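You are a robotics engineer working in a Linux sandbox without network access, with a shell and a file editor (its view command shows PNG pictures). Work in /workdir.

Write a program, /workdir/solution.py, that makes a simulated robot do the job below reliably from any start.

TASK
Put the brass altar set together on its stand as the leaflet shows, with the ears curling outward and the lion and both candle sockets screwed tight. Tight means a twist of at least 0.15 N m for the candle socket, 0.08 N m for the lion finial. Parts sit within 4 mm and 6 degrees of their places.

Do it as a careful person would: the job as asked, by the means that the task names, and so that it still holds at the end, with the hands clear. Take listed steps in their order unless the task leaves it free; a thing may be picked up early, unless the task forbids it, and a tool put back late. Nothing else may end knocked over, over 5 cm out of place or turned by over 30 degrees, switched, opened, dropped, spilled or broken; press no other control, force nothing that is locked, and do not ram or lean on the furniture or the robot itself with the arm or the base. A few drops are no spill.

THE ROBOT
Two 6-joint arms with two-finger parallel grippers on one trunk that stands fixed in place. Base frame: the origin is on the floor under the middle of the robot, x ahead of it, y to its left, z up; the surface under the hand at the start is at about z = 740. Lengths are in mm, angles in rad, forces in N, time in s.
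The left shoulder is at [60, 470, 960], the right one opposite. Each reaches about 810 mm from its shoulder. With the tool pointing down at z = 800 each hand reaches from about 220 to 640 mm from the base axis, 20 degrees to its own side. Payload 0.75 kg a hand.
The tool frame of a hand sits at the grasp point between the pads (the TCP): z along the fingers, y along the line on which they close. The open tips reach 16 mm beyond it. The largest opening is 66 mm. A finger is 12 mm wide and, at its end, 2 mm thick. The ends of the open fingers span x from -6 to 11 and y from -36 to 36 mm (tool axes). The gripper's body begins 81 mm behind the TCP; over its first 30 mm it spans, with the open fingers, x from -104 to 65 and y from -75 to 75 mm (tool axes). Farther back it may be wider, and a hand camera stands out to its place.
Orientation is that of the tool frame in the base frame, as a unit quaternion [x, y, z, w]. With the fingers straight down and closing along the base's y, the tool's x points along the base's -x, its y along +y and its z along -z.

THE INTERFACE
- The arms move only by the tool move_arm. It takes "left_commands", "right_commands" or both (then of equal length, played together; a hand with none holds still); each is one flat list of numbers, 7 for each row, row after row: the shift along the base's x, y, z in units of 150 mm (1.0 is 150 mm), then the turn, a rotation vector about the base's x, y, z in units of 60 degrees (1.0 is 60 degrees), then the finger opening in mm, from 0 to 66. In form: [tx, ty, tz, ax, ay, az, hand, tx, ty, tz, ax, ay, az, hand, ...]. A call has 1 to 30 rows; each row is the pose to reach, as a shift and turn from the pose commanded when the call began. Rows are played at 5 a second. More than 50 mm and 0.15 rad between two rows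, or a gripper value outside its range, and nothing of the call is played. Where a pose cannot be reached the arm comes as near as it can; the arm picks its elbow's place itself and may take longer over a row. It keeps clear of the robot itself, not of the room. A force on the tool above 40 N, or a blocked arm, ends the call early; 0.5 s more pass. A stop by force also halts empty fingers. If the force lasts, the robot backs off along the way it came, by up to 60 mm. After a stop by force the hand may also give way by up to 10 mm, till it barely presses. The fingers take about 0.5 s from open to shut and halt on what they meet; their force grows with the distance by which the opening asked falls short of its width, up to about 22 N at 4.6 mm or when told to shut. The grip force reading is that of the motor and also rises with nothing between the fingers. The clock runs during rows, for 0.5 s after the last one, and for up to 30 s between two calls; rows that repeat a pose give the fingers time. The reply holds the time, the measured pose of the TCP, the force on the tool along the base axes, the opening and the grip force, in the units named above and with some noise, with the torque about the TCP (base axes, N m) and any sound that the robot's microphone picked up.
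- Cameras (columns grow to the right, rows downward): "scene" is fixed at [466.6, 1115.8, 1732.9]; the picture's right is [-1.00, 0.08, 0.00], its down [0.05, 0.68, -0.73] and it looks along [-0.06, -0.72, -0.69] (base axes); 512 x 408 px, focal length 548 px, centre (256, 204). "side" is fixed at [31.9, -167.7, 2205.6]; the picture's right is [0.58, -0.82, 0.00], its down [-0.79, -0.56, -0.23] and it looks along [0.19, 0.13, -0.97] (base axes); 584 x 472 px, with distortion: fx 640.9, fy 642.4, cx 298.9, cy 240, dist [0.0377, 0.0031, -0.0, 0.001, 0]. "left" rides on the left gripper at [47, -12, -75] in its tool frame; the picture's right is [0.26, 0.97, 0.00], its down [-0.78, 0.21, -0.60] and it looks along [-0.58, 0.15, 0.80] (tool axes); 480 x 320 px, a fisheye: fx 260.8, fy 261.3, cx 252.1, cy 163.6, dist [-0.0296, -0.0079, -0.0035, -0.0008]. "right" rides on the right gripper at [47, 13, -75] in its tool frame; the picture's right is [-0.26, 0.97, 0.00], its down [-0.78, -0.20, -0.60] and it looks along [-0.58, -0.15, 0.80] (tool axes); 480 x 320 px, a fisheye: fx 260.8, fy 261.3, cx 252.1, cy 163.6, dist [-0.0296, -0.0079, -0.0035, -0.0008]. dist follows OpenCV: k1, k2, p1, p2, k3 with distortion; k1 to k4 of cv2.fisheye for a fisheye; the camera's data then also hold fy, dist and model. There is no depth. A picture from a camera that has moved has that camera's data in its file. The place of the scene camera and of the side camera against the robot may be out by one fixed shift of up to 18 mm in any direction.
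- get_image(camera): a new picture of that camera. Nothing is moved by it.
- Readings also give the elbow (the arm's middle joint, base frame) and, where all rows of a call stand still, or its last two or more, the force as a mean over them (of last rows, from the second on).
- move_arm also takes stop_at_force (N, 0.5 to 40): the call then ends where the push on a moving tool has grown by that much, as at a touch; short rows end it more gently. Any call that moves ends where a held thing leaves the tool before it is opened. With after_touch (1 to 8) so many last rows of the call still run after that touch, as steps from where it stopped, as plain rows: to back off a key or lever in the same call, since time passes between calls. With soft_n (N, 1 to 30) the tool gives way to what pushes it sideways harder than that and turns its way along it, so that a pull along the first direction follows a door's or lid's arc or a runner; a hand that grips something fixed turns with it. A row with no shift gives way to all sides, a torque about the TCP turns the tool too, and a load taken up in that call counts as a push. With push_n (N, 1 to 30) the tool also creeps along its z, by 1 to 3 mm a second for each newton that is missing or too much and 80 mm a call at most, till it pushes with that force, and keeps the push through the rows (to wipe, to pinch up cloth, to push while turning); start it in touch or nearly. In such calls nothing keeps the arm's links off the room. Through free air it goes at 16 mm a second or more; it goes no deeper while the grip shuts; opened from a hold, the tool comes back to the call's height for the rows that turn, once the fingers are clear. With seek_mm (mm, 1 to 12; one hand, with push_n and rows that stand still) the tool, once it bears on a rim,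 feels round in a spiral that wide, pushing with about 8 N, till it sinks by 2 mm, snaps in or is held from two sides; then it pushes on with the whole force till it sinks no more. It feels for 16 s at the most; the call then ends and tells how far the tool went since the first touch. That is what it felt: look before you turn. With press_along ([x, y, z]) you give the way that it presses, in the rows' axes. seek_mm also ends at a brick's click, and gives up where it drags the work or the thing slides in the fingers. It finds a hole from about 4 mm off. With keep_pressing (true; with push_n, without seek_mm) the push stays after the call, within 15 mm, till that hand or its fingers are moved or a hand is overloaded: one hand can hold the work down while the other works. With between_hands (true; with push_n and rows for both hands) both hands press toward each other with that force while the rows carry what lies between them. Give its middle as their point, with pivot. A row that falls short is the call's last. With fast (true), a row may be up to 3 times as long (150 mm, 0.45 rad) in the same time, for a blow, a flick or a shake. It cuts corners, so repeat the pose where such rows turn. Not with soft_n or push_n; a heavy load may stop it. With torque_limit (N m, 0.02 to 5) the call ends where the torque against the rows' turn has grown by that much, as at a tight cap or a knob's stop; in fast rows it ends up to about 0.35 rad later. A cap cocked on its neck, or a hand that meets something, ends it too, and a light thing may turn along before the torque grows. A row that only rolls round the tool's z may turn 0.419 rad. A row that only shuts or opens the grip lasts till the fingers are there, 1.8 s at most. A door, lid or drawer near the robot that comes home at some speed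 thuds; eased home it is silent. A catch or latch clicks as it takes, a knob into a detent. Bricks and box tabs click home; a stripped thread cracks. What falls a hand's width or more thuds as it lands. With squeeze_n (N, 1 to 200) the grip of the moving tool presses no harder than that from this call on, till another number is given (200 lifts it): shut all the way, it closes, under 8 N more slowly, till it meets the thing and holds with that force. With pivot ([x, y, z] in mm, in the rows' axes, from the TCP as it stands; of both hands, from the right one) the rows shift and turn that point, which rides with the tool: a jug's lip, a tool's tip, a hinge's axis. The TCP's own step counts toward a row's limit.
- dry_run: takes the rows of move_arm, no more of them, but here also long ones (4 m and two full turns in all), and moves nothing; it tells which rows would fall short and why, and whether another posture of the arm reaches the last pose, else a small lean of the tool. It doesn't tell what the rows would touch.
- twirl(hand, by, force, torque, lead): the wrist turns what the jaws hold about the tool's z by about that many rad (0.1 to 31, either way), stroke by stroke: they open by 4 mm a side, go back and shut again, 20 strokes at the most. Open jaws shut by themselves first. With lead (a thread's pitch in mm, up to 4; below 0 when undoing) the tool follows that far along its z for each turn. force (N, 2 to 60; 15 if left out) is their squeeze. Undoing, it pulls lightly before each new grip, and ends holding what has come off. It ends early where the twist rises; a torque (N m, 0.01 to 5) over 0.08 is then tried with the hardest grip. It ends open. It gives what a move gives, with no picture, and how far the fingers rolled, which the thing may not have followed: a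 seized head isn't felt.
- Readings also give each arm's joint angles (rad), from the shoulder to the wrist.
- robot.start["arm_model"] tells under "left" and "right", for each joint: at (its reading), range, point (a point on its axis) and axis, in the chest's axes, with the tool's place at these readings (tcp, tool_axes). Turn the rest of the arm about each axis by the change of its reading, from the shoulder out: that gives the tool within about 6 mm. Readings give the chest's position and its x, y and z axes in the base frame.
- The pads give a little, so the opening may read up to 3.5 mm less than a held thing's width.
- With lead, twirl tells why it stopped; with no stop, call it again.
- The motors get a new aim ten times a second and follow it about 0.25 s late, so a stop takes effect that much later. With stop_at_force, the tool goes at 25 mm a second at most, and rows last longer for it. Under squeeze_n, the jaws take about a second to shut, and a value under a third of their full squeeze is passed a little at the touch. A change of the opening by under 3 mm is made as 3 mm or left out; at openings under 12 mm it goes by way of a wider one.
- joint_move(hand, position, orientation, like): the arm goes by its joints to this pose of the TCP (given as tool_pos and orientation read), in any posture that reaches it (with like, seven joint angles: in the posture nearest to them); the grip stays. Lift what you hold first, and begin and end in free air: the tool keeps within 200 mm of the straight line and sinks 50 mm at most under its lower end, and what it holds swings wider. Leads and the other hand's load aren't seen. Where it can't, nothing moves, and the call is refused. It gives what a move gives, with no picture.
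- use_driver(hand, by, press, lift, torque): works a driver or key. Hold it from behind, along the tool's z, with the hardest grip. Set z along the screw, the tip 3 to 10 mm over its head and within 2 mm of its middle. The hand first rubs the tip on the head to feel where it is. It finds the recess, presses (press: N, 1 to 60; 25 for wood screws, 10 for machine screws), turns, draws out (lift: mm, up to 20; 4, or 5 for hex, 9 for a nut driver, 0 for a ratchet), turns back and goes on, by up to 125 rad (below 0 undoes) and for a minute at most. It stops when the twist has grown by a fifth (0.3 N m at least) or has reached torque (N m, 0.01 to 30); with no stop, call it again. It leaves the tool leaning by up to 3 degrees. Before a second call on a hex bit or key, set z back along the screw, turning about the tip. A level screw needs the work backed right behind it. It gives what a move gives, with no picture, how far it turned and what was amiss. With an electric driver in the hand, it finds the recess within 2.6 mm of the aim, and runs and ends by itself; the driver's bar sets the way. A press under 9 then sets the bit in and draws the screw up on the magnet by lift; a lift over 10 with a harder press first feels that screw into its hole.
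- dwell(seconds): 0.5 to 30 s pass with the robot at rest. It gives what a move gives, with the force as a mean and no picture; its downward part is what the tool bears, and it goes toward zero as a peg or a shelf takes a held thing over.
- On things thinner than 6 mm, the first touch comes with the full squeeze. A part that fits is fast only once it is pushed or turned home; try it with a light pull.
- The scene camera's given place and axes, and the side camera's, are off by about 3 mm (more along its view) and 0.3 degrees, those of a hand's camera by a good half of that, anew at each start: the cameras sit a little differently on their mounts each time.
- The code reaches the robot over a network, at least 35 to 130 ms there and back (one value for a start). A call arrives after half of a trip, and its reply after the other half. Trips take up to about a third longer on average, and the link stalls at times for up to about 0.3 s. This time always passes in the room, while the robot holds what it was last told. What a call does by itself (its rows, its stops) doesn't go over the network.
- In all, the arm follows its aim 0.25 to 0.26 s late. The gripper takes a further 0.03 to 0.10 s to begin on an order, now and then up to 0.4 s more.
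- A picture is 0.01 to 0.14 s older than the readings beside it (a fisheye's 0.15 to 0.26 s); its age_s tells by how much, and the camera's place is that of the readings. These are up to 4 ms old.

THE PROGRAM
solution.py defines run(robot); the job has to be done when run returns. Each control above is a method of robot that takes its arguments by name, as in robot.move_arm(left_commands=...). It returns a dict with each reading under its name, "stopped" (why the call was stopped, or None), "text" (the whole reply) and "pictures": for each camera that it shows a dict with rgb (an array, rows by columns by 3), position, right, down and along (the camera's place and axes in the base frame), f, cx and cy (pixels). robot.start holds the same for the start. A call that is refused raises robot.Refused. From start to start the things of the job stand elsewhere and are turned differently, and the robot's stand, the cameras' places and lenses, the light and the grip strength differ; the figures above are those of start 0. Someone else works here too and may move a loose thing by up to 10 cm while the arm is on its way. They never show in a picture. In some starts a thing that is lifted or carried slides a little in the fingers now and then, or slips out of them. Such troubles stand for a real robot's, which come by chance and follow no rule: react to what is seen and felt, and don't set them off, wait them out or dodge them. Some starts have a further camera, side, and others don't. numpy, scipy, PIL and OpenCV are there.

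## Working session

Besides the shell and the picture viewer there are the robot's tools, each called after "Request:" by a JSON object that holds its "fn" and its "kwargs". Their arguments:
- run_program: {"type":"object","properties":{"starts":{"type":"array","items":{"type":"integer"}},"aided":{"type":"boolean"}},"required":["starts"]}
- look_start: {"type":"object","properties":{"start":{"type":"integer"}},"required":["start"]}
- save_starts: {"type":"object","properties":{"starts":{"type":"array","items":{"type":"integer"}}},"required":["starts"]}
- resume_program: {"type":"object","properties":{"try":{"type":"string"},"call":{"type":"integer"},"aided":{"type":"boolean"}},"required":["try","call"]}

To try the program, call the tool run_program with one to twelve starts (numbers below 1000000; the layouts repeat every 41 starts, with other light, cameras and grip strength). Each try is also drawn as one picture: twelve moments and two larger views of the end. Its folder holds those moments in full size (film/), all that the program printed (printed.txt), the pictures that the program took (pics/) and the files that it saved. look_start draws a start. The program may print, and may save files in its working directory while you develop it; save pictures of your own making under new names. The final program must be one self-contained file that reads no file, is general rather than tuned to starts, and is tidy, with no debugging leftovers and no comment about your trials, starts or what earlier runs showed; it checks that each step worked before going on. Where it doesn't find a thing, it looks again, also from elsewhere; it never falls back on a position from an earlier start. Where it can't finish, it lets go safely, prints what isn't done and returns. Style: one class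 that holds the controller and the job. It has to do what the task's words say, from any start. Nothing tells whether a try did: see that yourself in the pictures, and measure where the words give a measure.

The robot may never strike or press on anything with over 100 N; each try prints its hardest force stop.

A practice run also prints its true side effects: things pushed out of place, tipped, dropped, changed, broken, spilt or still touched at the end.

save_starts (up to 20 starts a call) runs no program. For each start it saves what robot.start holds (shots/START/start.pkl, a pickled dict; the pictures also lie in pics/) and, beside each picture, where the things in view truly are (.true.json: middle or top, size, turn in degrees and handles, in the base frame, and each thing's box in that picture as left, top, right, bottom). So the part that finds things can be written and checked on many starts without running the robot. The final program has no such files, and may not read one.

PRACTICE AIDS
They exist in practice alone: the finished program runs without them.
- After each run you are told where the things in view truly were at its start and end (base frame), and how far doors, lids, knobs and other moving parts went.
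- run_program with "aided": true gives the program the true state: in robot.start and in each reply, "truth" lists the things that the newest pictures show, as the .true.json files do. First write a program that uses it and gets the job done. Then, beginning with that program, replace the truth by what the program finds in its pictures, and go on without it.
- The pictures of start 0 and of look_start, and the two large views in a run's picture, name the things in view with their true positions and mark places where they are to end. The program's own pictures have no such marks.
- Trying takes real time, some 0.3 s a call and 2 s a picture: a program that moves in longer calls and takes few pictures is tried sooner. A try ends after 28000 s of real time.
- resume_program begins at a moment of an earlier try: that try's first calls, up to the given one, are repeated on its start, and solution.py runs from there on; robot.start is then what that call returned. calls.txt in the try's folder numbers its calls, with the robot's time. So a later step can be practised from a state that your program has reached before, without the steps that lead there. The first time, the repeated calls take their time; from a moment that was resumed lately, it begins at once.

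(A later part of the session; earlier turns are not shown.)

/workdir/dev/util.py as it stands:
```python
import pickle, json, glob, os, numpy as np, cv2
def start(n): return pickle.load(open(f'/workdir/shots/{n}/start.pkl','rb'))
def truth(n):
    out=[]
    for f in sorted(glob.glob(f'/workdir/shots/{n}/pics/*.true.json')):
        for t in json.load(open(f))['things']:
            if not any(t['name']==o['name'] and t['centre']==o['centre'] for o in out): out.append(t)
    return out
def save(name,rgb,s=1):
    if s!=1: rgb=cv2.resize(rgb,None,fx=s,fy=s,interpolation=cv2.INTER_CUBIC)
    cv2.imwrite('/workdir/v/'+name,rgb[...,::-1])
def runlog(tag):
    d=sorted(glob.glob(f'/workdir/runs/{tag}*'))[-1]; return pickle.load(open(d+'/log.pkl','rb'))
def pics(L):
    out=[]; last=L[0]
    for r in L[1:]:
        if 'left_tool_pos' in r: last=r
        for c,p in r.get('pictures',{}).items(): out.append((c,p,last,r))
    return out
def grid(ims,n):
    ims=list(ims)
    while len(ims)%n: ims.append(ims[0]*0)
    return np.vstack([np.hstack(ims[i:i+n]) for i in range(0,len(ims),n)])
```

```bash
cd /workdir; sed -n 331,629p src/g_work.py
```

```text
        height, arm.press = self.offset(arm.held, seat)[2], 4.0
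        for _ in range(10):
            if height < 1.5 or arm.press > 25:
                break
            before, height = height, self.lower(arm, seat, max(height - 4, -2), 3.0)
            arm.press += 4.0 * (height > before - 2.5)
        arm.press = 0.0
        self.play(arm, arm.q[None], learn=False)
        if height > seat.rise - 3:
            raise RuntimeError(f"the {arm.held.kind} doesn't go in")

    def release(self, arm, seat):
        """Leaves the held thing in the seat that it has entered, and checks that it sits."""
        thing = arm.held
        if seat.snug:
            self.press_home(arm, seat)
        self.let_go(arm, seat)
        arm.way_out = [(35, 35)]
        self.leave(arm)
        self.look(arm, thing, spread(6, 6))
        self.say("left", "off", twist_of(inverse(self.goal(seat) @ seat.turn) @ self.where(thing)) / spread(1, 1), "proof", round(thing.proof, 2))  # dev
        arm.way_out = [(seat.rise - 30, 0)] * (seat.rise > 30)
        self.leave(arm)
        if seat.base:
            seat.done = self.sits(seat, arm) and not thing.form.thread
            seat.turn = at(yaw=yaw_of(inverse(self.goal(seat)) @ thing.T))
        elif thing.proof < 0.3:
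            self.lose(thing)

    def put_aside(self, arm):
        """Lets go of a thing just over a free spot of the table, in the lowest attitude that the hand can manage."""
        thing, count = arm.held, 3000
        spots = self.rng.choice(self.spare_places(thing, 40)[:, :3, 3], count)
        poses = pose(spots, Rotation.from_quat(self.rng.normal(size=(count, 4))).as_rotvec())
        poses = raised(poses, TABLE_Z + 4 - carry(poses, thing.form.balls[:, :3])[..., 2].min(1))
        costs = self.grip_costs(arm, thing, poses[None], [self.grip_on(thing)], 15, keep=400)[0, 0]
        if costs.min() == np.inf:
            raise RuntimeError(f"there is no place for the {thing.kind}")
        self.place(arm, spot_at(poses[np.argmin(costs + 0.1 * carry(poses, thing.form.mesh.middle)[:, 2])]))
        self.lose(thing)

    def let_go(self, arm, seat):
        """Opens the fingers. A thing that is in its seat comes to rest there, within its play."""
        thing, T, doubt = arm.held, self.where(arm.held), spread(2, 1.5)
        if seat.base:
            offset = self.offset(thing, seat)
            shift = np.r_[offset[:2] / max(1, length(offset[:2]) / 1.5), max(offset[2], 0) if seat.snug else seat.rest]
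            T = at(*self.goal(seat)[:3, 3] + shift, yaw_of(T))
            tilt = 1.5 if thing.kind in ("ear", "candle") else 0.2
            doubt = spread((tilt, tilt, 1.5 * (thing.form.turns < 3)), (0.9, 0.9, 0.4 + seat.snug))
            thing.seat, seat.thing, seat.turned, seat.run = seat, thing, 0.0, 0.0
        arm.held = None
        self.put(thing, T, doubt, frame=pose(T[:3, 3]))
        self.jog(seat)
        self.fingers(arm, opening_for(arm.hold.width))

    def jog(self, seat):
        """Allows that the things under a seat have been pushed about in their play, together and singly."""
        bases = self.bases_of(seat)
        for base in bases:
            self.loosen([base], spread((0.03, 0.03, 0.2 * (base.form.turns < 3)), (0.2, 0.2, 0.03)))
        stack = sorted((base for base in bases if base.kind != "stand"), key=lambda base: base.T[2, 3])
        if stack:
            self.loosen(stack, spread((0.15, 0.15, 0.6 * (stack[0].form.turns < 3)), (0.5, 0.5, 0.03)))

    def sits(self, seat, arm):
        """Whether a part is seen to sit in its seat. In doubt, a hand looks at it from elsewhere."""
        thing, lines = seat.thing, []
        for _ in range(3):
            offset, upright = self.offset(thing, seat), lean_of(thing.T) < 5 * DEG
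            if thing.proof > 0.2 and upright and length(offset[:2]) < 3.5 and offset[2] < seat.rest + 3:
                return True
            top = carry(thing.T, thing.form.mesh.V.max(0) * UP)
            q = self.viewpoint(arm, [top], lines, 0.5) if len(lines) < 2 else None
            if q is not None:
                self.travel(arm, q, 66)
                lines.append(unit(top - self.look(arm, thing, spread(6, 6)).T[:3, 3]))
                self.say("checked", thing.kind, round(thing.proof, 2), self.offset(thing, seat), round(lean_of(thing.T) / DEG, 1))  # dev
        if thing.proof < 0.2:
            self.lose(thing)
        return False

    # ------------------------------------------------------------ screwing

    def turn(self, arm, axis, angle, speed, **options):
        """Turns the tool clockwise about an upright axis. Returns why it stopped and how far it turned."""
        start = self.tool(arm)
        way = self.joints(arm, about(axis, at(yaw=-np.linspace(0, angle, 60))) @ start)
        stopped = self.play(arm, self.paced(arm, np.unwrap(way, axis=0), speed), learn=False, **options)
        return stopped, (20 * DEG - yaw_of(self.tool(arm) @ inverse(start))) % (2 * np.pi) - 20 * DEG

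    def stroke(self, arm, thing, span, left, drags, steps, need):
        """Turns a gripped part by up to an angle while pressing on it. It goes in small steps, so many at first and
        whenever the twist rises. Drags collects the wrist's twists while the part runs freely. Returns the angle,
        and the twist if the part took what is needed with nothing left of its thread: a leaning hand may bind
        earlier."""
        thread, axis, start = thing.form.thread, pose(thing.T[:3, 3]), self.tool(arm)[2, 3]
        turned, twists, borne, firm = 0.0, [], [0.0, 0.0], False
        press, late = thread.press[0] + 3 * bool(steps), left < span + 180 * DEG
        while span - turned > 3 * DEG and not firm:
            arm.press = min(press + 2 * sum(twist > 0.08 for twist in twists), thread.press[1])
            if steps:
                stopped, angle = self.turn(arm, axis, 3.5 * DEG, 12.0, rest=1)
            else:
                stopped, angle = self.turn(arm, axis, min(span - turned, 180 * DEG), 38.0, rest=1,
                                           torque_limit=0.07 if late else 0.2)
            along = -self.tool(arm)[:3, 2]
            turned += angle
            twists.append((arm.torque @ along - np.median(drags)) / along[2])
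            borne.append(min(twists[-1], thread.purchase * (arm.force[2] + 8)))
            ended = turned > left - 10 * DEG
            firm = twists[-1] > 0.45 or ended and np.mean(borne[-3:]) > need
            self.say("turned", round(turned / DEG), "of", round(left / DEG), "twist", round(twists[-1], 2), "F", arm.force[2], "gap", arm.gap, "z", round(self.tool(arm)[2, 3] - axis[2, 3], 1))  # dev
            if (stopped and "torque" not in stopped or arm.gap < thread.holds[0].width - 5
                    or self.tool(arm)[2, 3] < start - 9):
                break
            if not stopped and not steps and not late:
                drags.append(arm.torque @ along)
            steps = 3 if stopped or twists[-1] > 0.07 else max(steps - 1, 0)
        arm.press = 0.0
        self.play(arm, arm.q[None], learn=False, rest=1)
        return turned, max(borne[-1], np.mean(borne[-3:])) if firm and ended else 0.0

    def thread_left(self, seat):
        """The most that a part may still have to run down its thread. One that faces a way shows it exactly. The
        longer the hand has turned beyond the thread's length, the sooner its end is believed."""
        turns = seat.thing.form.thread.turns
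        if seat.thing.form.turns == 1:
            seat.run -= wrap(seat.run + yaw_of(inverse(self.goal(seat) @ seat.turn) @ seat.thing.T))
        return 2 * np.pi * turns - seat.run - np.interp(seat.turned - turns, (0.5, 1.5), (0, 30 * DEG))

    def on_thread(self, seat):
        """Whether a part stands on its thread and, if it has been turned for a while, has gone down it."""
        if not (seat.thing and seat.thing.form.thread):
            return False
        offset = self.offset(seat.thing, seat)
        return length(offset[:2]) < 8 if offset[2] < seat.rest - 1 else length(offset[:2]) < 3.5 and seat.turned < 3

    def screw(self, seat):
        """Screws the part that stands on its thread down, stroke by stroke, until it takes a firm twist at the
        thread's end, and does so again with a new grip. There a whole candlestick turns along, which limits the
        twist."""
        thing, thread, faces = seat.thing, seat.thing.form.thread, seat.thing.form.turns == 1
        arm, hold, yaws = self.best_stroke(seat)
        self.say("screw", arm.hand, "pitch", np.round(lean_of(hold.T @ DOWN) / DEG), "span", round((yaws[0] - yaws[-1]) / DEG))  # dev
        self.park(self.other(arm))
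        drags, firm, binds, last, reach = [0.1], 0, 0, None, spread((0, 0, 25 * faces), (2, 2, 2))
        limit = max(seat.turned, thread.turns) + 2
        while firm < 2:
            if seat.turned > limit or binds > 2 or not self.on_thread(seat):
                raise RuntimeError(f"the {thing.kind} doesn't get tight")
            first = 0
            if thread.flats is not None:
                off = abs(wrap(yaws[:-6, None] - yaw_of(thing.T) - thread.flats, np.pi)).min(1)
                first = np.argmin(np.maximum(off, 8 * DEG) + 0.12 * (yaws[0] - yaws[:-6]))
            poses = pose(thing.T[:3, 3]) @ at(yaw=yaws) @ hold.T
            if last is not None:
                way = self.joints(arm, poses[first:max(last, first) + 1][::-1])
                self.swing(arm, way, 42.0)
                self.look(arm, thing, reach)
                self.say("stroke", "off", self.offset(thing, seat), "yaw", round(yaw_of(thing.T) / DEG), "total", round(seat.turned * 360), "left", round(self.thread_left(seat) / DEG), "proof", round(thing.proof, 2))  # dev
                self.settle(arm, pose(thing.T[:3, 3]) @ at(yaw=yaws[first]) @ hold.T, 1.2, 2)
            else:
                self.reach_for(arm, thing, inverse(thing.T) @ poses[first], hold.width + 2, 35)
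            self.shut(arm, thing, hold)
            left, beyond = self.thread_left(seat), seat.turned - thread.turns
            angle, twist = self.stroke(arm, thing, yaws[first] - yaws[-1], left, drags, 5 * (left < 30 * DEG),
                                       np.interp(beyond, (0.3, 0.9), thread.firm))
            firm = firm * (angle < 50 * DEG or beyond > 0.2) + (twist > 0)
            binds = (binds + 1) * (angle < 15 * DEG and not twist)
            self.fingers(arm, opening_for(hold.width + 2), 2)
            last = min(first + int(angle / (5 * DEG)), len(yaws) - 1)
            run = np.clip(angle - LOST_MOTION * (not faces), 0, max(left, 0))
            seat.turned, seat.run = seat.turned + max(angle, 20 * DEG) / (2 * np.pi), seat.run + run
            thing.T = thing.T @ at(z=-run / (2 * np.pi), yaw=-run * faces)
            self.loosen([thing], spread((0.2, 0.2, 8 * faces), (0.5, 0.5, 0.25)))
            self.jog(seat)
        self.leave(arm)
        self.look(arm, thing, reach)
        self.say("tight", "total", round(seat.turned * 360), "off", self.offset(thing, seat), "yaw", round(yaw_of(thing.T) / DEG), "left", round(self.thread_left(seat) / DEG, 1))  # dev
        home = self.thread_left(seat) < 5 * DEG or not faces
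        seat.done = self.sits(seat, arm) and self.offset(thing, seat)[2] < 2 and home
        if seat.done:
            print(f"The {thing.kind} went down {seat.run / (2 * np.pi):.2f} turns and took {twist:.2f} N m.")

    # ------------------------------------------------------------ the job

    def next_leg(self, seats):
        """A thing for one of these seats, which are for one kind of part, and its first leg."""
        things = [thing for thing in self.all_of(seats[0].kind) if not (thing.seat and thing.seat.done or thing.lost)]
        legs = [[self.plan(thing, seat, relay=False) for seat in seats] for thing in things]
        pairings = [list(zip(range(len(things)), order)) for order in itertools.permutations(range(len(seats)))]
        pairs = min(pairings, key=lambda pairs: sum(min(legs[t][s].cost, 12) for t, s in pairs))
        t, s = min(pairs, key=lambda pair: (not things[pair[0]].holder, not things[pair[0]].seat,
                                            legs[pair[0]][pair[1]].cost))
        return things[t], self.plan(things[t], seats[s]) if legs[t][s].cost > RELAY_COST + 1.5 else legs[t][s]

    def carry_out(self, thing, leg):
        """Takes a thing along a leg of its way, unless it sits so in the fingers that the leg needs a new plan."""
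        if leg.cost == np.inf and thing.holder:
            return self.put_aside(thing.holder)
        if leg.cost == np.inf:
            raise RuntimeError(f"no hand can bring the {thing.kind} to its place")
        self.say("leg", thing.kind, leg.arm.hand, "cost", round(leg.cost, 2), "pitch", np.round(lean_of(leg.hold.T @ DOWN) / DEG), "width", leg.hold.width, "swap" if hasattr(leg, "swap") else "slide" if hasattr(leg, "slide") else "relay" if leg.seat.base is None else "")  # dev
        if hasattr(leg, "slide"):
            return self.slide(leg.arm, thing, leg.hold, *leg.slide)
        picked = not thing.holder
        if picked:
            self.pick(leg.arm, thing, leg.hold)
        if not thing.holder:
            return
        if hasattr(leg, "swap"):
            self.hand_over(leg.arm, *leg.swap)
        elif not picked or self.seat_costs(leg.arm, thing, leg.seat, [self.grip_on(thing)]).min() < leg.cost + 2:
            self.place(leg.arm, leg.seat)
        else:
            self.shunned.append((thing, leg.arm, leg.hold))

    def hemmed_in(self):
        """A loose thing that the parts before it would put out of reach, and its leg to a better place."""
        for thing in self.things[2:]:
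            if not (thing.lost or thing.seat or thing.kind == "ear"):
                last = max(k for k, seat in enumerate(self.seats) if seat.kind == thing.kind)
                ghosts = [entry for seat in self.seats[:last] if not seat.thing
                          for entry in placed(KINDS[seat.kind].solids, self.goal(seat))]
                holds = thing.form.holds
                with self.supposing(ghosts):
                    later = min((self.pick_costs(arm, thing, holds)[0].min(1) + [hold.cost for hold in holds]).min()
                                for arm in self.arms)
                leg = self.plan(thing, None, ghosts=ghosts) if later > 4.5 and ghosts else None
                if leg and leg.cost < later + RELAY_COST:
                    return thing, leg
        return None

    def step(self):
        """Does the next piece of the job."""
        if self.room is None:
            return self.study(self.survey())
        kind = next(seat.kind for seat in self.seats if not seat.done)
        seats = [seat for seat in self.seats if seat.kind == kind and not seat.done]
        held = next((arm.held for arm in self.arms if arm.held), None)
        needed = {seat.kind for seat in self.seats if not seat.done}
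        lost = [thing for thing in self.things if thing.lost and thing.kind in needed]
        loose = [seat for seat in seats if self.on_thread(seat)]
        self.mark(kind)  # dev
        if self.stand.lost:
            self.seek(self.stand)
        elif held:
            if held.holder.misses:
                self.check_load(held.holder)
            self.carry_out(*(self.next_leg(seats) if held.kind == kind else (held, self.plan(held, None))))
        elif lost:
            self.seek(lost[0])
        elif loose:
            self.screw(loose[0])
        else:
            self.carry_out(*(kind in ("burner", "foot") and self.hemmed_in() or self.next_leg(seats)))

    def recover(self):
        """Brings the hands out of where something went wrong."""
        for arm in self.arms:
            arm.press = 0.0
            if not arm.held and arm.opening < 1:
                self.fingers(arm, opening_for(max(arm.gap, arm.hold.width if arm.hold else 0)))
            self.leave(arm)

    def attempt(self, action):
        """Gets the hands free and does something. Returns whether that went well."""
        try:
            self.recover()
            action()
            return True
        except (RuntimeError, ValueError, self.robot.Refused) as mishap:
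            print(f"Setback: {mishap}.")
            self.say("SETBACK", mishap)  # dev
            return False

    def stand_back(self):
        """Sets down what is still held and takes both hands away."""
        for arm in self.arms:
            while arm.held:
                self.carry_out(arm.held, self.plan(arm.held, None))
        for arm in self.arms:
            self.park(arm)

    def work(self):
        most, tries = 0, 0
        while tries < TRIES and not all(seat.done for seat in self.seats):
            self.attempt(self.step)
            done = sum(seat.done for seat in self.seats)
            most, tries = max(most, done), (tries + 1) * (done <= most)
        if self.room is not None:
            any(self.attempt(self.stand_back) for _ in range(3))
        undone = [seat.kind for seat in self.seats if not seat.done]
        print("Not done: " + ", ".join(undone) + "." if undone else "The altar set is together.")


def run(robot):
    AltarJob(robot).work()
```

```bash
cd /workdir; cat dev/mc1.py dev/mc2.py dev/why.py dev/ed.py; cat src/c_arm.py
```

```text
"""python mc1.py OUT n tags...: plans for parts that have fallen near where they stood."""
from off import *
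import time
def states(tag):
    text=open(folder(tag)+'/said.txt').read(); out={}
    for m in re.finditer(r'== (\d+) t=\S+ cpu=\S+ (\w+)\n\[\d+\] leg (\w+)',text):
        if m[2]==m[3]: out.setdefault(m[2],int(m[1]))
    return out
def load(tag,n):
    job=Off.__new__(Off); job.restore(zlib.decompress(open(f'{folder(tag)}/state_{n}.z','rb').read())); job.say=lambda *a:None; return job
def fallen(job,thing,rng):
    form=thing.form; rests=[r for r in form.rests if lean_of(r)>1]
    for _ in range(200):
        xy=thing.T[:2,3]+rng.normal(0,45,2); T=at(*xy,job.ground(xy),rng.uniform(0,6.28))@rests[rng.integers(len(rests))]
        if form.turns>2: T=T@at(yaw=rng.uniform(0,6.28))
        c=clearance(T,np.c_[form.mesh.V[::3],np.full(len(form.mesh.V[::3]),-0.3)],job.solids([thing])+ROBOT_SOLIDS)
        cell=np.rint((xy-GRID[0,0])/8).astype(int)
        if c>0 and xy[0]>185 and job.bare[tuple(cell)]>0 and job.free_space(T,form.balls,[])>0: return T
if __name__=='__main__':
    out=open(sys.argv[1],'w')
    for tag in sys.argv[3:]:
        for kind,n in states(tag).items():
            if kind in('burner','lid','catcher'): continue
            for k in range(int(sys.argv[2])):
                job=load(tag,n); rng=np.random.default_rng([n,k]); things=[t for t in job.all_of(kind) if not t.seat]
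                if any(a.held for a in job.arms): continue
                thing=things[k%len(things)]; T=fallen(job,thing,rng)
                if T is None: continue
                job.set_down(thing,T,2.0); t=time.process_time()
                seats=[s for s in job.seats if s.kind==kind and not s.done]; seat=min(seats,key=lambda s:length(job.goal(s)[:2,3]-T[:2,3]))
                leg=job.plan(thing,seat)
                how='-' if leg.cost==np.inf else 'swap' if hasattr(leg,'swap') else 'slide' if hasattr(leg,'slide') else 'direct' if leg.seat.base else ('pinch' if hasattr(leg.hold,'pinch') or leg.hold.width==52 else 'relay')+('L' if lean_of(leg.seat.T)>1 else 'U')
                print(tag,n,k,kind,*T[:2,3].round(),round(leg.cost,1),how,round(time.process_time()-t,1),file=out,flush=True)
import sys,collections,numpy as np
D=collections.defaultdict(list)
for f in sys.argv[1:]:
    for l in open(f):
        w=l.split(); D[w[3]].append(w)
for k,v in D.items():
    c=np.array([float(w[6]) for w in v]); print(k,len(v),'inf',int(np.isinf(c).sum()),'median',np.median(c),dict(collections.Counter(w[7] for w in v)),'cpu',max(float(w[8]) for w in v))
from plan2 import *
def pitch(h): return int(round(lean_of(h.T@DOWN)/DEG*np.sign(-h.T[2,0]+1e-9)))
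def upto(job,kind,k=0):
    """Puts everything before the k-th seat of a kind in place."""
    stop=[s for s in job.seats if s.kind==kind][k]
    for seat in job.seats:
        if seat is stop: break
        t=min((t for t in job.all_of(seat.kind) if not t.seat),key=lambda t:length(t.T[:3,3]-job.goal(seat)[:3,3]))
        t.T,t.seat,seat.thing,seat.done=job.goal(seat),seat,t,True
def detail(job,arm,thing,P,hold,bases,rise):
    out=[]
    for st in [(0,0),(rise+20,0),(35,35)]:
        T=raised(P,*st)[None]; q=job.joints(arm,T)[0]
        fixed,others=job.fixed_solids(arm,True),job.solids([thing,*bases]); below=[e for b in bases for e in placed(b.form.solids,b.T)]
        f=finger_balls(opening_for(hold.width)); links=job.links(arm,q[None])
        out.append(f'q{(q/DEG).round().astype(int)} s{job.strain(arm,T,thing.form.kg*(st==(0,0)))[0]:.1f} g{job.free_space(T,GRIPPER_BALLS,fixed+others+below)[0]:.0f} f{job.free_space(T,f,others+fixed[1:])[0]:.0f} b{clearance(T,f,below+fixed[:1])[0]:.0f} l{min(job.free_space(links[l],b,fixed+others+below)[0] for l,b in LINK_BALLS):.0f}')
    return ' | '.join(out)
def why(job,thing,seat,n=3):
    print(thing.kind,thing.T[:3,3],'yaw',round(yaw_of(thing.T)/DEG),'seat',job.goal(seat)[:3,3])
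    H=thing.form.holds
    for arm in job.arms:
        pc,places=job.pick_costs(arm,thing); sc=job.seat_costs(arm,thing,seat,H)
        print(' ',arm.hand,'pick',[(pitch(H[i]),H[i].width,round(pc[i].min(),1)) for i in np.argsort(pc.min(1))[:5] if pc[i].min()<99],'seat',[(pitch(H[i]),H[i].width,round(sc[i].min(),1)) for i in np.argsort(sc.min(1))[:5] if sc[i].min()<99])
        for name,c,pl,bases,rise in (('pick',pc,places,[job.rack]*(thing.kind in('ear','candle')),15),('seat',sc,job.goal(seat)@job.turns_at(seat,thing),job.bases_of(seat),seat.rise)):
            if c.min()>5:
                P=pl[None]@np.array([h.T for h in H])[:,None]; s=np.max([job.strain(arm,raised(P,*st)) for st in [(0,0),(rise+20,0),(35,35)]],0)
                fs=np.min([job.free_space(raised(P,*st),GRIPPER_BALLS,job.fixed_solids(arm,True)+job.solids([thing])) for st in [(0,0),(35,35)]],0)
                sc_=np.where(np.isfinite(s),s,1e3)+np.maximum(10-fs,0)
                for i in np.argsort(sc_.ravel())[:n]:
                    h,k=np.unravel_index(i,s.shape)
                    if sc_[h,k]<1e3: print('     ',name,pitch(H[h]),H[h].width,detail(job,arm,thing,P[h,k],H[h],bases,rise))
if __name__=='__main__':
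    job=surveyed_job(int(sys.argv[1])); kind=sys.argv[2]; k=int(sys.argv[3]) if len(sys.argv)>3 else 0
    upto(job,kind,k)
    for t in job.all_of(kind):
        if not t.seat:
            for seat in job.seats:
                if seat.kind==kind and not seat.done: why(job,t,seat,2)
A,B,C,D,E,F,G=['/workdir/src/'+f for f in 'a_geom.py b_see.py c_arm.py d_parts.py e_job.py f_plan.py g_work.py'.split()]
def sub(p,a,b,n=1):
    s=open(p).read(); assert s.count(a)>=1,(p,a); open(p,'w').write(s.replace(a,b) if n==0 else s.replace(a,b,n))
def swap(p,first,until,new):
    """Replaces the text from first up to (not including) until."""
    s=open(p).read(); i=s.index(first); j=len(s) if until is None else s.index(until,i+1); open(p,'w').write(s[:i]+new+s[j:])
from a_geom import *


# ---------------------------------------------------------------- the arms

SHOULDER = {"left": at(60, 470, 960), "right": at(60, -470, 960)}
SENSE = {"left": np.array([-1, 1, 1, -1, 1, -1]), "right": np.ones(6)}  # makes both arms' joints turn alike
JOINTS = [0, 1, 3, 4, 5, 6]  # the readings that belong to a joint
LINKS = np.array([(0, 0, 0), (0, 0, 0), (59.55, 0, 300), (0, 0, 200), (0, 0, 100), (0, 0, 199.7)])
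AXES = [2, 1, 1, 2, 1, 2]
LOWER = np.array([-3.054, -1.815, 0.2, -3.054, -1.832, -3.054])
UPPER = np.array([3.054, 1.221, 3.106, 3.054, 2.199, 3.054])
ROOMY = np.array([(-160, -90, 34, -160, 12, -165), (160, 66, 160, 160, 116, 165)]) * DEG  # for the ways between
MARGINS = np.array([[(5, 5, 12, 5, 5, 5), (20, 20, 36, 25, 20, 25)],  # the least and the easy way to each range's ends
                    [(5, 0.8, 20, 5, 3, 5), (20, 7, 35, 25, 15, 25)]]) * DEG
MASSES = [(1, 0.79, (21, 0, 227)), (2, 0.32, (0, 0, 106)), (3, 0.41, (0, 0, 51)), (4, 0.12, (-11, 0, 47)),
          (5, 0.59, (-23, 0, -91))]  # link, kg, centre
SAG = np.array([0, 0.165, 0.17, 0.55, 0.39, 0.1]) * DEG  # how far a joint gives for each N m
LIFTING, LOWERING, DRAGGING = 11.8, 13.6, 15.0  # N m of weight with which the shoulder's motor can do each
DOWN = pose(turn=(0, np.pi, 0))

# Balls (x, y, z, radius) round the gripper, a finger with its pad at y = 0, and the links.
GRIPPER_BALLS = np.array(
    [(x, y, -97, 21) for x in (-14, 10) for y in range(-56, 57, 28)]
    + [(x, y, z, 19) for x in (-88, -64, -42) for y in (-9, 9) for z in (-98, -120)]
    + [(x, y, z, 14) for x, z in ((34, -85), (52, -83)) for y in (-14, 14)]
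    + [(0, 0, z, 40) for z in (-135, -165, -200)], float)
FINGER_BALLS = np.array(
    [(x, 1.2, 14.5, 1.7) for x in (0, 4, 8)] + [(x, 3, 7, 3.2) for x in (-2, 8)] + [(x, 5, -2, 4.5) for x in (-4, 9)]
    + [(x, 8.5, -14, 6.5) for x in (-6, 9)] + [(x, 13, -30, 9) for x in (-9, 10)]
    + [(x, 16, -49, 12) for x in (-11, 4, 19)] + [(x, 18, -68, 12) for x in (-5, 7)], float)
LINK_BALLS = [(1, np.array([(0, 0, 150, 45), (0, 0, 220, 45), (20, 0, 290, 50)], float)),
              (2, np.array([(0, 0, z, 36) for z in range(0, 300, 40)], float))]

# Joint angles of the right arm; the left arm's are their mirror image.
SURVEY = np.array([(-30, 10, 100, 40, 115, -15), (-5, -5, 110, 20, 85, -10), (-5, 20, 70, 5, 115, -65),
                   (10, 25, 65, 0, 100, -65), (5, -25, 125, -10, 70, -60), (50, -35, 130, -40, 75, -55),
                   (60, 25, 70, 5, 85, 45), (45, 20, 80, 30, 70, 55), (45, -10, 115, 15, 70, 35)]) * DEG
REST = np.array([-10, -48, 118, 0, 100, 0]) * DEG
MIRROR = {"left": np.array([-1, 1, 1, -1, 1, -1]), "right": np.ones(6)}


def frames(base, q):
    """The six links' poses for joint angles (or rows of them); the last is the tool's."""
    out, T = [], base
    for offset, axis, angle in zip(LINKS, AXES, np.moveaxis(np.asarray(q, float), -1, 0)):
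        step = np.zeros(angle.shape + (4, 4))
        i, j = (axis + 1) % 3, (axis + 2) % 3
        step[..., i, i] = step[..., j, j] = np.cos(angle)
        step[..., j, i], step[..., i, j] = np.sin(angle), -np.sin(angle)
        step[..., axis, axis], step[..., :3, 3], step[..., 3, 3] = 1, offset, 1
        T = T @ step
        out.append(T)
    return out


def joints_for(T, flip):
    """Joint angles for tool poses in the shoulder's frame, with the wrist bent one way (1) or the other (-1)."""
    wrist = T[..., :3, 3] - LINKS[5, 2] * T[..., :3, 2]
    upper, fore, crook = length(LINKS[2]), LINKS[3, 2] + LINKS[4, 2], np.arctan2(LINKS[2, 0], LINKS[2, 2])
    cosine = (length(wrist) ** 2 - upper ** 2 - fore ** 2) / (2 * upper * fore)
    bend = np.arccos(np.clip(cosine, -1, 1))
    waist = np.arctan2(wrist[..., 1], wrist[..., 0])
    shoulder = (np.arctan2(length(wrist[..., :2]), wrist[..., 2]) - crook
                - np.arctan2(fore * np.sin(bend), upper + fore * np.cos(bend)))
    slope = shoulder + bend + crook
    x = np.stack([np.cos(waist) * np.cos(slope), np.sin(waist) * np.cos(slope), -np.sin(slope)], -1)
    y = np.stack([-np.sin(waist), np.cos(waist), 0 * waist], -1)
    M = np.stack([x, y, cross(x, y)], -2) @ T[..., :3, :3]
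    return np.stack([waist, shoulder, bend + crook, np.arctan2(flip * M[..., 1, 2], flip * M[..., 0, 2]),
                     flip * np.arccos(np.clip(M[..., 2, 2], -1, 1)),
                     np.arctan2(flip * M[..., 2, 1], -flip * M[..., 2, 0])], -1)


def wrist_lead(q):
    """How far the wrist is in front of the shoulder's upright axis."""
    return 300 * (np.sin(q[..., 1]) + np.sin(q[..., 1] + q[..., 2])) + LINKS[2, 0] * np.cos(q[..., 1])


def joint_twists(links):
    """The twist in the base frame that each joint gives, as columns."""
    axes = np.array([T[:3, axis] for T, axis in zip(links, AXES)])
    return np.c_[axes, cross(np.array([T[:3, 3] for T in links]), axes)].T


def weight_torques(q, load):
    """The torques (N m) of the arm's weight and of a load (kg) at the tool."""
    links = frames(np.eye(4), q)
    torques = np.zeros(np.shape(q))
    for link, kg, centre in MASSES + [(5, load, (0, 0, 0))]:
        spot = links[link][..., :3, :3] @ centre + links[link][..., :3, 3]
        for j in range(link + 1):
            moment = cross(spot - links[j][..., :3, 3], -9.81e-3 * kg * UP)
            torques[..., j] += (moment * links[j][..., :3, AXES[j]]).sum(-1)
    return torques


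def friction_band(torques):
    """How far each joint trails its aim when it slides."""
    return (np.array([0.25, 0.18, 0.28, 0.16, 0.14, 0.26]) + [0, 0.08, 0.06, 0, 0.05, 0] * abs(torques)) * DEG


def finger_balls(gap):
    one = FINGER_BALLS + [0, gap / 2, 0, 0]
    return np.r_[one, one * [1, -1, 1, 1]]


def solid(a, b, z0, z1, corner=0.0, x=0.0, y=0.0):
    """An upright box with rounded corners: its pose, half sizes and corner radius."""
    return at(x, y, (z0 + z1) / 2), np.array([a, b, (z1 - z0) / 2]), corner


def drum(r, z0, z1, x=0.0, y=0.0):
    return solid(r, r, z0, z1, r, x, y)


def placed(solids, T):
    return [(T @ place, half, corner) for place, half, corner in solids]


ROBOT_SOLIDS = [solid(200, 604, 798, 834, x=-16), solid(110, 150, 834, 1600, x=-130),
                drum(62, 834, 1010, 60, 470), drum(62, 834, 1010, 60, -470)]


def clearance(T, balls, solids, cap=40.0):
    """For each pose, the least distance (up to cap) between balls that ride on it and the solids."""
    shape, T = T.shape[:-2], T.reshape(-1, 4, 4)
    least = np.full(len(T), cap)
    middle = (balls[:, :3].min(0) + balls[:, :3].max(0)) / 2
    radius = (length(balls[:, :3] - middle) + balls[:, 3]).max()
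    centres = T[:, :3, :3] @ middle + T[:, :3, 3]
    for place, half, corner in solids:
        back = inverse(place)
        near = np.flatnonzero(length(np.maximum(abs(carry(back, centres)) - half, 0)) < radius + least)
        if len(near):
            x, y, z = np.moveaxis(abs((back @ T[near])[:, :3] @ np.c_[balls[:, :3], np.ones(len(balls))].T), 1, 0)
            x, y, z = x - (half[0] - corner), y - (half[1] - corner), z - half[2]
            flat = np.hypot(np.maximum(x, 0), np.maximum(y, 0)) + np.minimum(np.maximum(x, y), 0) - corner
            far = np.hypot(np.maximum(flat, 0), np.maximum(z, 0)) + np.minimum(np.maximum(flat, z), 0)
            least[near] = np.minimum(least[near], (far - balls[:, 3]).min(1))
    return least.reshape(shape)
```

```bash
cd /workdir; cat dev/off.py; ls /tmp/m0*.txt; cut -d' ' -f1 /tmp/m0a.txt /tmp/m0b.txt | sort -u | tr '\n' ' '; grep -h inf /tmp/m0a.txt /tmp/m0b.txt | grep -v candle | awk '{print $4,$5,$6}' | sort | tr '\n' ';'
```

```text
import sys; sys.path[:0]=['/workdir/build','/workdir/dev']
from prog import *
from util import save, grid, truth, start
import glob, zlib
exec(open('/workdir/dev/wrap.py').read().split('def run(')[0])
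NAMES={'altar stand':'stand','candlestick foot':'foot','brass baluster':'baluster','wax catcher':'catcher','brass sleeve':'sleeve','altar candle':'candle','brass incense burner':'burner','burner ear':'ear','burner lid':'lid','candle socket':'socket','lion finial':'lion'}
def folder(tag): return sorted(glob.glob(f'/workdir/runs/{tag}*'),key=len)[0] if not os.path.isdir(f'/workdir/runs/{tag}') else f'/workdir/runs/{tag}'
def log(tag):
    calls={}; seen={}
    with open(folder(tag)+'/log.pkl','rb') as f:
        while True:
            try: r=pickle.load(f)
            except Exception: break
            if r[0]=='call': calls[r[1]]=r[2:]
            else: seen[r[1]]=r[2:]
    return calls,seen
def unpack(r):
    r=dict(r); r['pictures']={c:{**p,'rgb':cv2.imdecode(p['rgb'],1)} for c,p in r['pictures'].items()}; return r
class Replay:
    Refused=RuntimeError
    def __init__(s,calls,count=0): s.calls=calls; s.count=count; s.start=unpack(calls[min(calls)][2]); s.clock=0
    def __getattr__(s,name):
        if name in('f','old'): raise AttributeError
        def call(**k):
            s.count+=1; assert s.calls[s.count][0]==name,(s.count,name); return unpack(s.calls[s.count][2])
        return call
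class Off(Dev):
    def mark(s,*a): pass
def state(tag,n):
    job=Off.__new__(Off); job.restore(zlib.decompress(open(f'{folder(tag)}/state_{n}.z','rb').read())); job.robot=Replay(log(tag)[0],n); return job
def surveyed(tag):
    job=Off(Replay(log(tag)[0])); return job,job.survey()
def compare(job,tr):
    st=job.things[0]; ts=[t for t in tr if t['name']=='altar stand'][0]
    d=np.array(ts['centre'])[:2]-st.T[:2,3]; out=f'shift {d.round(1)} dyaw {wrap(ts["yaw"]-yaw_of(st.T)/DEG,180):.2f} '
    for t in job.things[1:]:
        if t.lost: out+=f' {t.kind}:LOST'; continue
        c=[x for x in tr if NAMES[x['name']]==t.kind]
        if not c: continue
        V=t.form.mesh.V; mid=carry(job.where(t),(V.min(0)+V.max(0))/2)
        e=min((np.array(x['centre'])[:2]-mid[:2]-d for x in c),key=length)
        out+=f' {t.kind[:3]}:{length(e):.1f}'
    return out
def overlay(p,bodies,s=2,colors=None):
    cam=read_camera(p); im=cv2.resize(np.array(p['rgb']),None,fx=s,fy=s,interpolation=cv2.INTER_CUBIC)
    e=visible_edges(cam,bodies,range(len(bodies)),2.5)
    if e is not None:
        for (u,v),b in zip(e.uv,e.body):
            cv2.circle(im,(int((u+.5)*s*4),int((v+.5)*s*4)),2 if s<3 else 4,(0,255,0) if bodies[b][0] in FINGERS[:0] or any(bodies[b][0] is f for f in FINGERS) else (255,0,255),-1,shift=2)
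    return im
def shot(L,n,s=2,before=False,plain=False):
    calls,seen=L; p=list(unpack(calls[n][2])['pictures'].values())[0]
    if plain or n not in seen: im=cv2.resize(np.array(p['rgb']),None,fx=s,fy=s,interpolation=cv2.INTER_CUBIC)
    else:
        hand,T,F,th=seen[n]
        im=overlay(p,list(zip(FINGERS*2,F))+[(KINDS[k].mesh,b if before else a) for k,b,a,fit,held in th if b is not None or not before],s)
    cv2.putText(im,str(n),(5,18),0,.6,(255,255,0),2); return im
def topview(job,s=4):
    h=(job.room<1).sum(2)*8; im=np.zeros(h.shape+(3,),np.uint8); im[...,1]=np.clip(job.bare,0,60)*1.5+30*(job.bare>0); im[...,0]=np.clip(h*0.7+60*(h>0),0,255)
    im=cv2.resize(im,None,fx=s,fy=s,interpolation=cv2.INTER_NEAREST)
    for t in job.things:
        if t.lost: continue
        P=carry(job.where(t),t.form.mesh.V); uv=((P[:,:2]-GRID[0,0])/8+.5)[:,::-1]*s
        cv2.polylines(im,[cv2.convexHull(uv.astype(np.int32))],True,(255,255,0),1)
    return np.ascontiguousarray(im[::-1,::-1])
PAL=np.array([(0,0,0),(255,220,0),(120,60,20),(255,0,0),(255,170,140),(60,60,60),(0,160,160),(0,0,255)])
def classes(cam): return np.clip(np.tensordot(cam.stuff/255,PAL,(0,0)),0,255).astype(np.uint8)
import re
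def notes(r): return [l[:220] for l in r['text'].split('\n') if not re.match(r'(left|right)(_| joints allow)|clock|chest',l)]
def qof(r,h): return np.array(r[h+'_joint angles'])[JOINTS]*SENSE[h]
/tmp/m0a.txt
/tmp/m0b.txt
037_start67 037_start68 037_start73 037_start77 037_start79 037_start80 037_start82 037_start84 037_start85 037_start86 037_start87 037_start88 baluster 169.0 510.0;baluster 236.0 509.0;baluster 272.0 261.0;baluster 328.0 49.0;baluster 564.0 86.0;baluster 577.0 7.0;ear 147.0 -193.0;ear 151.0 -376.0;ear 156.0 -60.0;ear 166.0 -211.0;ear 182.0 -218.0;ear 182.0 -254.0;ear 193.0 -221.0;ear 195.0 -242.0;ear 199.0 -132.0;ear 223.0 -270.0;ear 230.0 -54.0;ear 245.0 -186.0;ear 250.0 -133.0;ear 250.0 -172.0;ear 251.0 -175.0;ear 271.0 -203.0;ear 274.0 -218.0;ear 281.0 -189.0;ear 284.0 -212.0;ear 293.0 -291.0;ear 325.0 -209.0;ear 337.0 -158.0;ear 353.0 -253.0;ear 359.0 -295.0;ear 377.0 -177.0;ear 385.0 -240.0;foot 300.0 49.0;foot 461.0 1.0;foot 489.0 -219.0;foot 505.0 -185.0;foot 518.0 342.0;foot 533.0 -157.0;lion 160.0 220.0;lion 162.0 225.0;lion 166.0 255.0;sleeve 207.0 133.0;sleeve 210.0 71.0;sleeve 253.0 -112.0;sleeve 286.0 187.0;sleeve 368.0 93.0;sleeve 463.0 258.0;sleeve 590.0 -65.0;sleeve 606.0 -34.0;sleeve 649.0 276.0;socket 184.0 234.0;socket 189.0 171.0;socket 197.0 414.0;socket 219.0 105.0;socket 226.0 16.0;socket 228.0 102.0;socket 254.0 -4.0;socket 265.0 -87.0;socket 339.0 -61.0;socket 370.0 54.0;socket 497.0 8.0;socket 542.0 -25.0;socket 553.0 12.0;socket 579.0 108.0;
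```

```bash
cd /workdir; sed -n 1,60p src/e_job.py; grep -n "def " src/e_job.py
```

```text
from b_see import *
from d_parts import *

# ---------------------------------------------------------------- the controller and the job

ARM_DOUBT = np.r_[np.array([1.2, 0.6, 0.7, 3.2, 2.5, 3.0]) * DEG, spread((0.4, 0.5, 0.05), (7, 3.5, 1.2)),
                  spread(0.25, (1.5, 1.5, 2.8))]  # joints' zeros, the shoulder's mount, the camera's mount
ROUNDING = 0.032 * DEG  # of the joints' readings
COUNTS = {"stand": 1, "rack": 1, "burner": 1, "ear": 2, "lid": 1, "lion": 1, "foot": 2, "baluster": 2, "catcher": 2,
          "sleeve": 2, "socket": 2, "candle": 2}
RELAY_COST = 2.5
TRIES = 18  # steps and setbacks for one part
HEAVY = 0.2  # kg
LOST_MOTION = 12 * DEG  # by which a screwed part may lag the hand in one stroke
PADS = at(2.5, 0, 10)
SLIDE = spread((2, 15, 3), (7, 0.7, 7))  # how far a thing may shift between the pads
FAR_SLIDE = spread((2, 15, 3), (25, 0.7, 25))
CELL = 4.0
GRID = np.stack(np.meshgrid(np.arange(100, 1000, CELL), np.arange(-700, 850, CELL), indexing="ij"), -1)


class AltarJob:
    """Holds what is known of the arms and the parts, moves the arms and does the job."""

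    def __init__(self, robot):
        self.robot = robot
        self.rng = np.random.default_rng(1)
        self.arms = [Rec(hand=hand, span=np.arange(24) + 24 * i, error=np.zeros(24), held=None, hold=None,
                         read=np.zeros(6), opening=66.0, press=0.0, way_out=[], misses=0, trim=np.zeros(12),
                         trim_cov=np.diag(np.full(18, 0.07 * DEG) ** 2))
                     for i, hand in enumerate(HANDS)]
        kinds = [kind for kind, count in COUNTS.items() for _ in range(count)]
        self.things = [Rec(kind=kind, form=KINDS[kind], span=np.arange(6) + 48 + 6 * i, T=np.eye(4), holder=None,
                           lost=True, seat=None, fit=None, proof=0.0, missed=0) for i, kind in enumerate(kinds)]
        self.cov = np.diag(np.r_[ARM_DOUBT, np.zeros(6), ARM_DOUBT, np.zeros(6), np.ones(6 * len(kinds))] ** 2)
        self.stand, self.rack = self.things[:2]
        self.seats = seats_on(self.stand)
        self.surveyed, self.room, self.bare, self.ghosts, self.shunned = False, None, None, [], []
        self.note(robot.start)
        for arm in self.arms:
            arm.mount = inverse(self.tool(arm)) @ read_camera(robot.start["pictures"][arm.hand]).given
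            self.forget_aim(arm)

    def all_of(self, kind):
        return [thing for thing in self.things if thing.kind == kind]

    # ------------------------------------------------------------ readings and motion

    def note(self, reply):
        """Keeps the readings of a reply. The tool's place refines the rounded joint angles."""
        for arm in self.arms:
            q = np.array(reply[arm.hand + "_joint angles"])[JOINTS] * SENSE[arm.hand]
            if abs(q - arm.read).max() > 0.04 * DEG:
                links = frames(SHOULDER[arm.hand], q)
                J = (adjoint(pose(-links[-1][:3, 3])) @ joint_twists(links))[3:]
                miss = np.array(reply[arm.hand + "_tool_pos"]) - links[-1][:3, 3]
                arm.read, arm.q = q, q + J.T @ np.linalg.solve(J @ J.T + 1e5 * np.eye(3), miss)
                self.new_stance(arm)
            arm.gap, arm.squeeze = reply[arm.hand + "_finger_gap"], reply[arm.hand + "_grip_force"]
            arm.force = np.array(reply.get(arm.hand + "_mean force", reply[arm.hand + "_ft_force"]))
25:    def __init__(self, robot):
44:    def all_of(self, kind):
49:    def note(self, reply):
64:    def new_stance(self, arm):
70:    def links(self, arm, q=None, error=None):
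75:    def tool(self, arm, q=None):
78:    def joints(self, arm, T):
82:    def where(self, thing):
85:    def give(self, arm, q):
90:    def aimed(self, arm):
97:    def send(self, arm, aims, opening=None, **options):
116:    def check_grip(self, arm):
122:    def forget_aim(self, arm):
128:    def play(self, arm, path, opening=None, learn=True, rest=2, **options):
147:    def learn(self, arm, miss, sides, loose):
160:    def paced(self, arm, way, speed):
174:    def line(self, arm, *goals, speed=20.0, **options):
180:    def swing(self, arm, stops, speed=36.0, **options):
191:    def repose(self, arm, q):
203:    def fingers(self, arm, opening, rows=3, **options):
208:    def picture(self, arm):
218:    def pose_camera(self, cam, without=None):
228:    def put(self, thing, T, doubt, holder=None, frame=None):
236:    def loosen(self, things, doubt, frame=None):
243:    def belief(self):
246:    def believe(self, belief):
253:    def in_view(self, cam, things, y):
280:    def misfit(cam, shape, T, floor):
289:    def absorb(self, cam, only=None, turn=(0, 0, 0), with_fingers=False):
340:    def ground(self, spots):
349:    def table_map(self, cams, stuffs, height):
366:    def blobs(self, cams, stuffs, height, split):
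378:    def best_views(self, cams, point, count):
380:        def rank(cam):
386:    def recognise(self, cams, form, middle, reach=14.0):
400:    def search(self, cams, split=False):
424:    def confirm(self, cams, thing, T):
437:    def borne_out(self, cams, thing):
440:    def set_down(self, thing, T, doubt):
447:    def fill_rack(self, cams):
467:    def stand_spot(self, cams):
479:    def refind_stand(self, cams):
490:    def find_stand(self, cams):
509:    def share_in_view(self, cam, thing):
513:    def reabsorb(self, cams):
523:    def map_room(self, cams):
529:        def sight(spots):
```

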